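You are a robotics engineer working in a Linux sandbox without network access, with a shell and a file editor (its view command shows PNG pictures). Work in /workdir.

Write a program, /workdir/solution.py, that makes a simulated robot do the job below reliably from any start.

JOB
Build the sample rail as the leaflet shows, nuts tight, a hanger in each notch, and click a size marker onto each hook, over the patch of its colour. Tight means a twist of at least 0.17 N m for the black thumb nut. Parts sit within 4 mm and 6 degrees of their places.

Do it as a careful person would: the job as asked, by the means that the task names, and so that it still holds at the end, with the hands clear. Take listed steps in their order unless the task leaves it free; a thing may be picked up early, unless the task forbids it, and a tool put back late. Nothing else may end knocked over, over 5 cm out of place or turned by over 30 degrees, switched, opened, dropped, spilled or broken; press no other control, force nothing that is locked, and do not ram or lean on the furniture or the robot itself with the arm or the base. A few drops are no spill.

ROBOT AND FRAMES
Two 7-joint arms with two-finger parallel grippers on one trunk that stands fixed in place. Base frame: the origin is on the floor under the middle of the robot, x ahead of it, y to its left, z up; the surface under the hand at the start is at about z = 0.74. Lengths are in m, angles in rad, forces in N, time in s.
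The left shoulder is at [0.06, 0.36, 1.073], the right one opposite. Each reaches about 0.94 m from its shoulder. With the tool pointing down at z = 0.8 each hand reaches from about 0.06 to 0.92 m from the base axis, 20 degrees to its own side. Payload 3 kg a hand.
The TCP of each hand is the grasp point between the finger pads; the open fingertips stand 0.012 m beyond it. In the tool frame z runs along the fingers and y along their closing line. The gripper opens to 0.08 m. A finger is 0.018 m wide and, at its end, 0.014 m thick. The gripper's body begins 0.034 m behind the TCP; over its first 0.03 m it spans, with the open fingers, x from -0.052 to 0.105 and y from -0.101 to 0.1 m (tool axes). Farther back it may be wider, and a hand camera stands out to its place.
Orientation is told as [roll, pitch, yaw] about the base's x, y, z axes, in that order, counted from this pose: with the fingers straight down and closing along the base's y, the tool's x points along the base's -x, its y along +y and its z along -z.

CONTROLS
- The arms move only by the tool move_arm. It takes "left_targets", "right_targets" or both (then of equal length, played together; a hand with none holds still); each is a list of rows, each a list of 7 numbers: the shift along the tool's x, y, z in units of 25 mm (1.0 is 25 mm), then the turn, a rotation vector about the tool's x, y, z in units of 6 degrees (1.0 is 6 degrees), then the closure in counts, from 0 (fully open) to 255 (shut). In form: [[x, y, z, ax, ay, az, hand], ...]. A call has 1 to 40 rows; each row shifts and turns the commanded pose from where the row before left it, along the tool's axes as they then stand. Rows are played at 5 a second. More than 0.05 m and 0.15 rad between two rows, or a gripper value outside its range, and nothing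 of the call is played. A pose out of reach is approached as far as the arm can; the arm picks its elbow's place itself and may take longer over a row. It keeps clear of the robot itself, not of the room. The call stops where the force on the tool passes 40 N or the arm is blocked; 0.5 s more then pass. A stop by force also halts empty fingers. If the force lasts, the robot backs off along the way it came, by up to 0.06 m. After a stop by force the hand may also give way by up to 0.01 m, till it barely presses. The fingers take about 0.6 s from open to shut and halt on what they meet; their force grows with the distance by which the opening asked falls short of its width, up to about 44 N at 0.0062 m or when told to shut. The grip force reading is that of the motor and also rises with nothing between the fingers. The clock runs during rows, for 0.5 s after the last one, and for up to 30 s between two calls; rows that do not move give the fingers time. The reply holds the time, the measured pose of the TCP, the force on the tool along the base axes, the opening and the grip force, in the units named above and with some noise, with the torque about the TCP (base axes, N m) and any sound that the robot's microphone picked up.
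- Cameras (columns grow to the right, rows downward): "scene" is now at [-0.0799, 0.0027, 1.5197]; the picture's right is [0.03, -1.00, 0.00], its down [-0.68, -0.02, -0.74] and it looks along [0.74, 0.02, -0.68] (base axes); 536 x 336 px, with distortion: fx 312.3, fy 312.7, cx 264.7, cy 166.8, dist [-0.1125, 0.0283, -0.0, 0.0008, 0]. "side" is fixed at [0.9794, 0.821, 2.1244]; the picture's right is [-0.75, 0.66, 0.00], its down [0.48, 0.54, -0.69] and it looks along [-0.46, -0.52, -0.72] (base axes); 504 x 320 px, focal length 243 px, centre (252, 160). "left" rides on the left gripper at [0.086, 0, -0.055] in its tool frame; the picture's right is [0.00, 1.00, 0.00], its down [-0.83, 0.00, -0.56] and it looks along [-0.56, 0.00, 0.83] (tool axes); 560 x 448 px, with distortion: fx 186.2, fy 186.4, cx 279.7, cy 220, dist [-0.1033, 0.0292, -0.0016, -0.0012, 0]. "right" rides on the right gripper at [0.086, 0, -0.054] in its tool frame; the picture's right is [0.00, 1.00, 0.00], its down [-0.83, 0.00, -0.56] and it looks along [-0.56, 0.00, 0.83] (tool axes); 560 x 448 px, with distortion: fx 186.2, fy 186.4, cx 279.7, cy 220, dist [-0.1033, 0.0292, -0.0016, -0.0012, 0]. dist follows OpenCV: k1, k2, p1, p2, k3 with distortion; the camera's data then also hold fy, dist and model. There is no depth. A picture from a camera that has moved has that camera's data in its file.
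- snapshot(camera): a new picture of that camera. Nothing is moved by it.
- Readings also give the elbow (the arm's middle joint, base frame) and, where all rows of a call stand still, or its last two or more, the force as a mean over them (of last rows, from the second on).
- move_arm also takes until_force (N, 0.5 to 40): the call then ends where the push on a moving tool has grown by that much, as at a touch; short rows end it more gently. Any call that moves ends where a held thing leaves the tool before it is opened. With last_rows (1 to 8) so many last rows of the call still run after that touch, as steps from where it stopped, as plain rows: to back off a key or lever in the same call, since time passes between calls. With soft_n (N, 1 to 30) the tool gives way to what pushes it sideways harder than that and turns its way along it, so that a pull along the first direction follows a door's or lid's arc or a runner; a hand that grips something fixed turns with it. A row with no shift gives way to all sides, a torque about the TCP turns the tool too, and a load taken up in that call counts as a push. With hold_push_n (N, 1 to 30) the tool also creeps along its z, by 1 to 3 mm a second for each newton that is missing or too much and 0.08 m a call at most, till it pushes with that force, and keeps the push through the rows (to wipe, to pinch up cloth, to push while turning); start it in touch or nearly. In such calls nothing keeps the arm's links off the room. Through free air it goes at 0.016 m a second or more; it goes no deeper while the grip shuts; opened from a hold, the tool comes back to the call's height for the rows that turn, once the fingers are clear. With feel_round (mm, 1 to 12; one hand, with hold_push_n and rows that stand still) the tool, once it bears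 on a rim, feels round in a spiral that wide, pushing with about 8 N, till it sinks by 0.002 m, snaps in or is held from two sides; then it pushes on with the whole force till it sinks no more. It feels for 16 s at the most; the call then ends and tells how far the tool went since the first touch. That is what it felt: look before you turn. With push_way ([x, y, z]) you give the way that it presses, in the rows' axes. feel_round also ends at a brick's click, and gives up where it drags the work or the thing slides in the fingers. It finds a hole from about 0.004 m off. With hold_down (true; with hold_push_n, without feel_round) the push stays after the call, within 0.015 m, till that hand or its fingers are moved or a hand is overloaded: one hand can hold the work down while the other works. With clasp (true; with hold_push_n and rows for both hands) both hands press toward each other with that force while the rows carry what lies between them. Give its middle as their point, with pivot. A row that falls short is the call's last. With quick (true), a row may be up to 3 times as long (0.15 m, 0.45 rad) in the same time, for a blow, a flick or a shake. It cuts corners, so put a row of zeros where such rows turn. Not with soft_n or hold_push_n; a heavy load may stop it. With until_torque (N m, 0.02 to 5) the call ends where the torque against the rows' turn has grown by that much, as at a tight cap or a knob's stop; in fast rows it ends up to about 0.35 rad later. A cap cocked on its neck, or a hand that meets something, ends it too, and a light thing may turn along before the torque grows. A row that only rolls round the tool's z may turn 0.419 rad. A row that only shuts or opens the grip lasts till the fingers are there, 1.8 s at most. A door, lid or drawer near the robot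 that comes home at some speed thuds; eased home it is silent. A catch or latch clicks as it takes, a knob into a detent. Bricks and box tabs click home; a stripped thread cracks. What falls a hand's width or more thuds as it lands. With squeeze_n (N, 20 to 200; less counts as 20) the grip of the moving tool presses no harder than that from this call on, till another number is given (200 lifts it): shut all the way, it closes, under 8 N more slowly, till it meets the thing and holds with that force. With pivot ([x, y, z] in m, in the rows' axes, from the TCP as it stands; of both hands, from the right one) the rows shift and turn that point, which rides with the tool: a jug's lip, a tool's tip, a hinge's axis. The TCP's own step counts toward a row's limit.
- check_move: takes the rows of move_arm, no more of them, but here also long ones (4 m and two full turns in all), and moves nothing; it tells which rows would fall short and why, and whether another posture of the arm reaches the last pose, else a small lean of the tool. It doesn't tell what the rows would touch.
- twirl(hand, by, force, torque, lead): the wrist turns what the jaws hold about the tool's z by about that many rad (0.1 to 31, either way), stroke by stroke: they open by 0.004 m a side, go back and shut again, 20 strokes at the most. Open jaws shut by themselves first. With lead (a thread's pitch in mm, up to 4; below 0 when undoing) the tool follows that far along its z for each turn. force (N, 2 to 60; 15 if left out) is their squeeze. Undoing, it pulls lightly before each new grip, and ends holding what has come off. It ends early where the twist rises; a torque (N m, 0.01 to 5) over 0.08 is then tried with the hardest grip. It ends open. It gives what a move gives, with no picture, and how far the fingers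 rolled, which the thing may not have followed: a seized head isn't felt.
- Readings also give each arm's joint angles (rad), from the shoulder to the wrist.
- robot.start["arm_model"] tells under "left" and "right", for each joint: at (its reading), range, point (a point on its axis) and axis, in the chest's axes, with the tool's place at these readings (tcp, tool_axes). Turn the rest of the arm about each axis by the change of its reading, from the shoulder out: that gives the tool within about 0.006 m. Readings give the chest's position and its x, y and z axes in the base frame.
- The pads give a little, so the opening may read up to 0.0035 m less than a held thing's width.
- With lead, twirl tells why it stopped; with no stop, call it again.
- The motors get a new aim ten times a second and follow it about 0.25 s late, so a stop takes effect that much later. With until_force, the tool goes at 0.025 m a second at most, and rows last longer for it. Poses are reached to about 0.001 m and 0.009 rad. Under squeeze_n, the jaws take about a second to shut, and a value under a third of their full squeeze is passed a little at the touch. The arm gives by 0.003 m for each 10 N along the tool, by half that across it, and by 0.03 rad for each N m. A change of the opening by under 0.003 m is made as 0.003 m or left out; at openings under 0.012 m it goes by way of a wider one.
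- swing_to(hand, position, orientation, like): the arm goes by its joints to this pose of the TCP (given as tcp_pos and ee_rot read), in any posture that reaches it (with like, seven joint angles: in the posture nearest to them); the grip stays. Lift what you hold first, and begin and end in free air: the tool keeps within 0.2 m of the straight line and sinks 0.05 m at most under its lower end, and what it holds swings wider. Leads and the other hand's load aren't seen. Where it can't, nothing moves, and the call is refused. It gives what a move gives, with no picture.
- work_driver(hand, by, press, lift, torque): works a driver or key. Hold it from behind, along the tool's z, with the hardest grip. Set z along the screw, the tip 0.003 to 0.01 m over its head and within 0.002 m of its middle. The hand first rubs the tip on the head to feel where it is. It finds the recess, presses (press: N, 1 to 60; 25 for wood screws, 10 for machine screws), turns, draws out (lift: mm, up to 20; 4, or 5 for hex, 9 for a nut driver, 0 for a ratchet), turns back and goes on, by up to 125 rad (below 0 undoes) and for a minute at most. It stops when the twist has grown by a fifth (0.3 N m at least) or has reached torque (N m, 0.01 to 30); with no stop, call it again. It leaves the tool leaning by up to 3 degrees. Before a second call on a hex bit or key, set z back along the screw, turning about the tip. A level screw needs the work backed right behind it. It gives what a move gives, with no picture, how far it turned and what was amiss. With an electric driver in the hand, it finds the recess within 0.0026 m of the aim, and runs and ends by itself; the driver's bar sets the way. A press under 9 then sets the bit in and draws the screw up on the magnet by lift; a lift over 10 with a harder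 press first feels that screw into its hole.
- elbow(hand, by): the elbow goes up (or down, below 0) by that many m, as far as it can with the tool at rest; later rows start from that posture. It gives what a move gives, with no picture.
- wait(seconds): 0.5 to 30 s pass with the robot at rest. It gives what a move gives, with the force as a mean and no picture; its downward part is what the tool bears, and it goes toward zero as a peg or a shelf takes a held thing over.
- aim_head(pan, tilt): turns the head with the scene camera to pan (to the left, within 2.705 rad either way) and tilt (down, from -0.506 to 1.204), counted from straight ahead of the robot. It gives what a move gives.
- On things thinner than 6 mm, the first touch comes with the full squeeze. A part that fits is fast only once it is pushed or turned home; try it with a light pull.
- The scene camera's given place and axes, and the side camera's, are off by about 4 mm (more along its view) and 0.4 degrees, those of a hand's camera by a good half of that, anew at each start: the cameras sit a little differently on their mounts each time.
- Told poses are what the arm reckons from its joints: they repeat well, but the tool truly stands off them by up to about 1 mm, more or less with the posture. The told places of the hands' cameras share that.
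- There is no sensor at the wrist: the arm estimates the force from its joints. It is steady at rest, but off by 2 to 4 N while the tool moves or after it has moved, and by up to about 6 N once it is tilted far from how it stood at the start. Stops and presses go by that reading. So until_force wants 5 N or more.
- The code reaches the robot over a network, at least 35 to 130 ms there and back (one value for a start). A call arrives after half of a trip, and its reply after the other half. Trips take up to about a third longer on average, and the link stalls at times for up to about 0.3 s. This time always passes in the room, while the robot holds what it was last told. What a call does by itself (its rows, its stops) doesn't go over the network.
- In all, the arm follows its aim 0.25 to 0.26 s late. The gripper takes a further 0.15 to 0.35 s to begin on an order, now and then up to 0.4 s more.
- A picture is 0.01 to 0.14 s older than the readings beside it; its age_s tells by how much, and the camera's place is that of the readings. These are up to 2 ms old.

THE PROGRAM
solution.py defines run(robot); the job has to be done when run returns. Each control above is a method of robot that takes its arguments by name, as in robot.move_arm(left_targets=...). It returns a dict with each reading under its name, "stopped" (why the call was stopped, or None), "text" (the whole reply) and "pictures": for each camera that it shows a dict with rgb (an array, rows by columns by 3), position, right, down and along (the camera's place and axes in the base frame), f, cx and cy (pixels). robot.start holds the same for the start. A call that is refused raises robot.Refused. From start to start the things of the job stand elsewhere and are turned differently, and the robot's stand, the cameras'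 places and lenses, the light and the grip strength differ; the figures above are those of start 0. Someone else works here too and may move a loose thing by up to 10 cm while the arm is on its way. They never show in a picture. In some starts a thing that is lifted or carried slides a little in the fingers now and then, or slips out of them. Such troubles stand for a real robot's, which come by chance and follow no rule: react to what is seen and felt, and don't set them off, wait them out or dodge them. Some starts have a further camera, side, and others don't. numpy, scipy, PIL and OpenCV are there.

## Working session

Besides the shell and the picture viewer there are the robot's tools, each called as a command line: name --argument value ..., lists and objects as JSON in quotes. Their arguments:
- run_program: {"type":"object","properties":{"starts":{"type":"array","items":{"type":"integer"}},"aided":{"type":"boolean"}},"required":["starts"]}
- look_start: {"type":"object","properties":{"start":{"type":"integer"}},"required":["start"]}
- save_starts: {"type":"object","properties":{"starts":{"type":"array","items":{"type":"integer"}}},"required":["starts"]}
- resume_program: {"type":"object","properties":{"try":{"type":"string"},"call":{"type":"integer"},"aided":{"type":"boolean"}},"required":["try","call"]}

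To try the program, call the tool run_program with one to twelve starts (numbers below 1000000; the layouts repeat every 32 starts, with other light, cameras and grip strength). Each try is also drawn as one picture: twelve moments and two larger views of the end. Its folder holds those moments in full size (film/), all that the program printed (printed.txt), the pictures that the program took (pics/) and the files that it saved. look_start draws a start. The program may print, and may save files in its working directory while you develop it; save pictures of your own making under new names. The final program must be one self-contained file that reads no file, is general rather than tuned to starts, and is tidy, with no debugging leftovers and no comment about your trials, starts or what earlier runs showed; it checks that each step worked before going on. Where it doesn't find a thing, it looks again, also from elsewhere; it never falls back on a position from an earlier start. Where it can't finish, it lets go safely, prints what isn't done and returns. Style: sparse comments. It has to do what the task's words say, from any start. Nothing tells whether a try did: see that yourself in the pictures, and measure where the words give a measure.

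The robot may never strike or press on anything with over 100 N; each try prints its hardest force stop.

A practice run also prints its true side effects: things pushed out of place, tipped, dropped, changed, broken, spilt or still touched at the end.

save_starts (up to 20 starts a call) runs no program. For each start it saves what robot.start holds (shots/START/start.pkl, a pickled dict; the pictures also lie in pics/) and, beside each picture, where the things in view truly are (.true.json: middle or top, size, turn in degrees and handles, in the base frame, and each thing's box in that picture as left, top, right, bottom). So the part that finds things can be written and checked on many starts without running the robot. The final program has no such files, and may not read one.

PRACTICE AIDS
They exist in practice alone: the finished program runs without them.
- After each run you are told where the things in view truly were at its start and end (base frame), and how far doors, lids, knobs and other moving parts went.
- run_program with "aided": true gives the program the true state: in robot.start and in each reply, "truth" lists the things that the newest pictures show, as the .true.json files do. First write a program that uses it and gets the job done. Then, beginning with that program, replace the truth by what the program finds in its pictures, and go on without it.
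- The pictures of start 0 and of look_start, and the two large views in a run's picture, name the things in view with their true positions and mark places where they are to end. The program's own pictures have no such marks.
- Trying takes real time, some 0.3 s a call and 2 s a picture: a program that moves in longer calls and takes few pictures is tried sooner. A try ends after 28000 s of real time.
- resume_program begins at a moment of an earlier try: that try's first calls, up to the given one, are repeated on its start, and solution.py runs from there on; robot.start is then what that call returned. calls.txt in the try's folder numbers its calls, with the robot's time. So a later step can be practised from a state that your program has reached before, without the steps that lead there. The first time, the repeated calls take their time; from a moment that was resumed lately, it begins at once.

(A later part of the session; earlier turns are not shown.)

```bash
cd /workdir && cat dev/helpers.py && cat tests/all.py && cat dev/build.py dev/smoke.py dev/ed.py
```

```text
import pickle,glob,time,traceback,os
TRUTHS=open('truths.pkl','wb'); LOG=open('log.txt','w',buffering=1); J=[None]; CALLS=[0]; PICS=[0]; G=globals()
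def log(*a): print(f'{J[0].body.readings["time"]:.0f}#{CALLS[0]}p{PICS[0]}',*a,file=LOG)
def fmt(T): return '%s %s'%(np.round(T[:3,3]*1e3,1).tolist(),np.round(Rotation.from_matrix(T[:3,:3]).as_euler('xyz',degrees=True),1).tolist())
def ftool(a,T):
    l,s=a.lean_and_spin(T); return f'{a.side[0]}{np.round(T[:3,3]*1e3).astype(int).tolist()} lean{np.round(l[:2]/DEG).astype(int).tolist()} spin{s/DEG:.0f}'
KEY=dict(rail='notched',hanger='small')
def cmp(t,pose=None):
    pose=t.pose if pose is None else pose; c=apply(pose,t.shape.middle)
    me=f'y{heading(pose[:3,0])/DEG:.1f} t{np.arccos(np.clip(pose[2,2],-1,1))/DEG:.1f}'
    T=[q for q in J[0].body.readings.get('truth',[]) if KEY.get(t.name,t.name) in q['name']]
    if not T: return f'{t.name} {np.round(c*1e3,1).tolist()} {me}'
    q=min(T,key=lambda q:np.linalg.norm(c-q['centre']))
    return f"{t.name} {np.round(c*1e3).astype(int).tolist()} err{np.round((c-q['centre'])*1e3,1).tolist()} {me} /y{q['yaw']:.0f} t{q['tilt']}"
def wrapm(cls,name):
    def deco(f):
        old=getattr(cls,name); setattr(cls,name,lambda self,*a,**k:f(old,self,*a,**k))
    return deco
@wrapm(Body,'call')
def _(old,self,name,**k):
    r=old(self,name,**k); CALLS[0]+=1; PICS[0]+=name=='snapshot'
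    if name=='snapshot' and 'truth' in r: pickle.dump((CALLS[0],PICS[0],k['camera'],r['truth']),TRUTHS); TRUTHS.flush()
    if name=='swing_to': log('  swing',k['hand'],r[k['hand']+'_joint angles'])
    odd=[l[:170] for l in r['text'].split('\n') if l.startswith(('heard','stopped')) or 'out of reach' in l]
    if name=='twirl': log('  twirl',r['fingers rolled'],r['strokes'],r['stopped'],odd,np.round(r[k['hand']+'_tcp_pos'],4))
    elif k.get('feel_round'): log(name,[l for l in r['text'].split('\n') if not l.startswith(('chest','head','left_j','right_j','left_e','right_e'))],r['stopped'])
    elif odd: log('  ',odd,[r[h+'_ft_force'] for h in('left','right') if h+'_targets' in k])
    return r
DEPTH=[0]
for nm in('refit','refine'):
    @wrapm(Scene,nm)
    def _(old,self,t,v,*a,nm=nm):
        DEPTH[0]+=1
        try: s=old(self,t,v,*a)
        finally: DEPTH[0]-=1
        if not DEPTH[0]: log(' ',nm,len(v),f's{s:.2f}',f'c{t.certainty:.1f}'*(t.name in COLOURS),cmp(t))
        return s
@wrapm(Scene,'update')
def _(old,self,*a):
    old(self,*a); log('survey',round(self.front,3),*[f'{t.name[:4]}{np.round(t.centre*1e3).astype(int).tolist()}' for t in self.things if not t.built and t.name!='clutter'])
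@wrapm(Worker,'check_hold')
def _(old,self,arm):
    h=arm.hold; v=old(self,arm); d=arm.hold@inv(h); m=arm.held.shape.middle
    log('  hold',f'gap{arm.gap*1e3:.1f} d{np.round((apply(arm.hold,arm.grip.point)-apply(h,arm.grip.point))*1e3,1).tolist()}{np.round(rotvec(d)/DEG,1).tolist()}',cmp(arm.held,v.tool@arm.hold),'| before',cmp(arm.held,v.tool@h).split('err')[-1].split(' y')[0]); return v
@wrapm(Worker,'choose')
def _(old,self,arm,*a):
    t0=time.process_time(); g,goal=old(self,arm,*a); log('  choose',g.axis.round(1),f'tilt{g.tilt/DEG:.0f}',ftool(arm,g.pose),'->',ftool(arm,goal@inv(g.hold(g.pose))),f'cpu{time.process_time()-t0:.1f}'); return g,goal
@wrapm(Worker,'grasp')
def _(old,self,arm,*a):
    old(self,arm,*a); log('  grasp',f'gap{arm.gap*1e3:.1f}',arm.reading('gripper_force'),ftool(arm,arm.pose))
@wrapm(Worker,'lower')
def _(old,self,arm,goal,e):
    r=old(self,arm,goal,e); log('  lower',r,np.round((arm.pose@arm.hold-goal)[:3,3]*1e3,1),arm.reading('ft_force'),arm.reading('wrist_torque')); return r
@wrapm(Job,'press')
def _(old,self,arm,tool,f):
    old(self,arm,tool,f); log('  press',f,np.round((arm.pose-tool)[:3,3]*1e3,1),arm.reading('ft_force'),self.body.heard)
@wrapm(Floorplan,'plan')
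def _(old,self,p):
    m,f=old(self,p); log(' plan',round(f,1),[(int(e),round(d*1e3),round(a/DEG)) for e,d,a in m]); return m,f
class Pk(pickle.Pickler):
    def persistent_id(s,o):
        if o is J[0].body.robot: return 'robot'
        if isinstance(o,(Shape,type)): return next((k for k,v in G.items() if v is o),None)
@wrapm(Job,'perform')
def _(old,self,step):
    if not WANT(step): self.done[step]=None; return
    if self.scene.things:
        self.body.call('wait',seconds=0.5); self.body.readings.pop('pictures',None)
        with open(f'state_{self.body.readings["time"]:.1f}.pkl','wb') as f: Pk(f).dump((self,CALLS[0]))
    log('==',*step,f'cpu{time.process_time():.0f}',[round(float(a.reading('joint angles')[2]),1) for a in self.body.arms]); UNSEEN[0]=0
    try: old(self,step)
    except (Trouble,Skip):
        if step[0] in('foot','post','rail'): raise Trouble('fatal')
        self.done[step]=None; log('!! SKIP',*step); TROUBLES.append(f'SKIP {step}')
        if step[0]=='nut': self.done['tight nut',step[1]]=None
        if step[0]=='hanger': self.done['marker',self.scene.patches[step[1]]]=None
        self.recover()
class Skip(Exception): pass
UNSEEN=[0]
def print(*a,_p=print,**k):
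    if not k and len(a)>2 and isinstance(a[-1],Trouble): log('!!',*a); TROUBLES.append(' '.join(map(str,a)).replace('the ','').replace('arm was stopped: stopped in ','')[:70]); lost(a)
    else: _p(*a,**k)
TROUBLES=[]
def lost(a):
    if 'left the tool' in str(a[-1]) or 'slipped' in str(a[-1]):
        b=J[0].body; arm=next(x for x in b.arms if x.held); b.call('wait',seconds=1.5); b.snapshot('scene'); n=KEY.get(arm.held.name,arm.held.name)
        log('  DROP',arm.held.name,'from',fmt(arm.held.pose),'at',fmt(arm.pose@arm.hold),'truth',[(np.round(np.array(q['centre'])*1e3).astype(int).tolist(),q['yaw'],q['tilt']) for q in b.readings.get('truth',[]) if n in q['name']])
    if 'to be seen' in str(a[-1]):
        UNSEEN[0]+=1
        if UNSEEN[0]>=GIVE_UP[0]: raise Skip()
GIVE_UP=[1]
def judge(job):
    T={}
    def gather():
        for q in job.body.readings.get('truth',[]): T[q['name'],*np.round(np.array(q['centre'])/0.004).tolist()]=q
    job.body.snapshot('scene'); gather()
    for a in job.body.arms: a.look(); gather()
    T=list(T.values())
    if not T: return
    pickle.dump(T,open('end_truth.pkl','wb'))
    get=lambda n:[q for q in T if n in q['name']]
    r=(get('notched') or get('foot'))[0]; f=get('foot')[0]
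    yaw=f['yaw']*DEG; back=inv(flat(*f['centre'][:2],0,yaw)); loc=lambda q:apply(back,q['centre'])*1e3
    bad=[]; worst=dict(pos=0,ang=0)
    def chk(name,cands,want,ang,zt=4):
        if not cands: bad.append(name+' unseen'); return
        q=min(cands,key=lambda q:np.linalg.norm(loc(q)-want)); e=loc(q)-want
        a=abs(wrap(q['yaw']-f['yaw']-ang[0],ang[1])) if ang else 0; t=min(q['tilt'],180-q['tilt']) if 'nut' in name else q['tilt']
        log('  judge',name,e.round(1),round(a),t)
        if np.linalg.norm(e)>4 or abs(e[2])>zt or a>5 or t>5: bad.append(f'{name}{e.round(0).tolist()}a{a:.0f}t{t}')
        else: worst['pos']=max(worst['pos'],round(np.linalg.norm(e),1)); worst['ang']=max(worst['ang'],round(a),t)
    for x in(-148,148): chk('post',get('post'),(x,0,842),(0,90)); chk('nut',get('nut'),(x,0,929),None,0.9)
    chk('rail',get('notched'),(0,0,918),(0,180))
    for k,c in enumerate(COLOURS):
        chk(f'hanger{k}',get('small'),(NOTCHES[k]*1e3,0,872),(90,360)); chk(c,get(c),(NOTCHES[k]*1e3,0,940),(90,180))
    print('JUDGE',bad[:4] or 'OK',worst,TROUBLES[:6])
def resumed(robot):
    for f in glob.glob(f'/workdir/runs/*/state_{robot.start["time"]:.1f}.pkl'):
        u=pickle.Unpickler(open(f,'rb')); u.persistent_load=lambda k:robot if k=='robot' else G[k]; job,n=u.load()
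        if all(np.allclose(job.body.readings[k],robot.start[k],atol=6e-4) for k in('left_tcp_pos','right_tcp_pos')): CALLS[0]=n; return job
def WANT(step): return True
def run(robot):
    J[0]=job=resumed(robot) or Job(robot)
    try:
        try: job.build()
        except Trouble: print('Not done:',job.to_do()[:1])
        job.recover(); log('end',f'cpu{time.process_time():.0f}'); judge(job)
    except Exception: log(traceback.format_exc()); print(traceback.format_exc()[-600:])

"""build.py [test.py]: solution.py from src/*.py (+ dev helpers and a test); without a test the #dev lines are stripped"""
import sys,glob
src=''.join(open(f).read() for f in sorted(glob.glob('/workdir/src/*.py')))
if len(sys.argv)>1: src+='\n\n'+open('/workdir/dev/helpers.py').read()+''.join('\n\n'+open(f).read() for f in sys.argv[1:])
else: src=''.join(l for l in src.splitlines(True) if not l.rstrip().endswith('#dev'))
compile(src,'solution.py','exec'); open('/workdir/solution.py','w').write(src); print(len(src.splitlines()),'lines')
"""runs solution.py against a kinematic dummy (pictures never change): catches plain Python errors"""
import pickle,runpy,os,json,numpy as np,sys
from scipy.spatial.transform import Rotation as R
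os.makedirs('/workdir/tmp/smoke',exist_ok=True); os.chdir('/workdir/tmp/smoke')
D=np.diag([-1.,1,-1])
class Robot:
    class Refused(Exception): pass
    def __init__(s):
        s.start=pickle.load(open('/workdir/shots/0/start.pkl','rb')); s.r={k:v for k,v in s.start.items() if k!='pictures'}; s.r.update(text='',stopped=None); s.n=0
        s.r['truth']=json.load(open('/workdir/shots/0/pics/000_scene.true.json'))['things']
    def rep(s,**k):
        s.n+=1; s.r['time']+=1
        if s.n>int(sys.argv[1] if sys.argv[1:] else 60): raise s.Refused('enough')
        return dict(s.r,**k)
    def move_arm(s,**k):
        for h in('left','right'):
            for row in k.get(h+'_targets',[]):
                M=R.from_euler('xyz',s.r[h+'_ee_rot']).as_matrix()@D
                s.r[h+'_tcp_pos']=(np.array(s.r[h+'_tcp_pos'])+M@np.array(row[:3])*.025).tolist()
                s.r[h+'_ee_rot']=R.from_matrix(M@R.from_rotvec(np.radians(row[3:6])*6).as_matrix()@D).as_euler('xyz').tolist()
                s.r[h+'_finger_gap']=.08*(1-row[6]/255)
        return s.rep()
    def snapshot(s,camera): return s.rep(pictures={camera:s.start['pictures'][camera]})
    def wait(s,seconds): return s.rep()
runpy.run_path('/workdir/solution.py')['run'](Robot())
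if os.path.exists('log.txt'): print(''.join(l[:160]+'\n'*(len(l)>160) for l in open('log.txt').readlines()[-8:]))
def sub(f,a,b,n=1):
    f='/workdir/'+(f if '/' in f else {'g':'src/10_geometry.py','v':'src/20_views.py','f':'src/25_finding.py','a':'src/30_arms.py','s':'src/40_scene.py','h':'src/50_handling.py','p':'src/60_foot.py','j':'src/70_job.py','d':'dev/helpers.py'}[f])
    s=open(f).read(); assert s.count(a)>=1,(f,a); open(f,'w').write(s.replace(a,b) if n==0 else s.replace(a,b,n))
def between(f,a,z,b):
    """replaces from the start of a up to (not including) z"""
    g='/workdir/'+(f if '/' in f else {'g':'src/10_geometry.py','v':'src/20_views.py','f':'src/25_finding.py','a':'src/30_arms.py','s':'src/40_scene.py','h':'src/50_handling.py','p':'src/60_foot.py','j':'src/70_job.py','d':'dev/helpers.py'}[f])
    s=open(g).read(); i=s.index(a); k=s.index(z,i+len(a)) if z else len(s); open(g,'w').write(s[:i]+b+s[k:])
```

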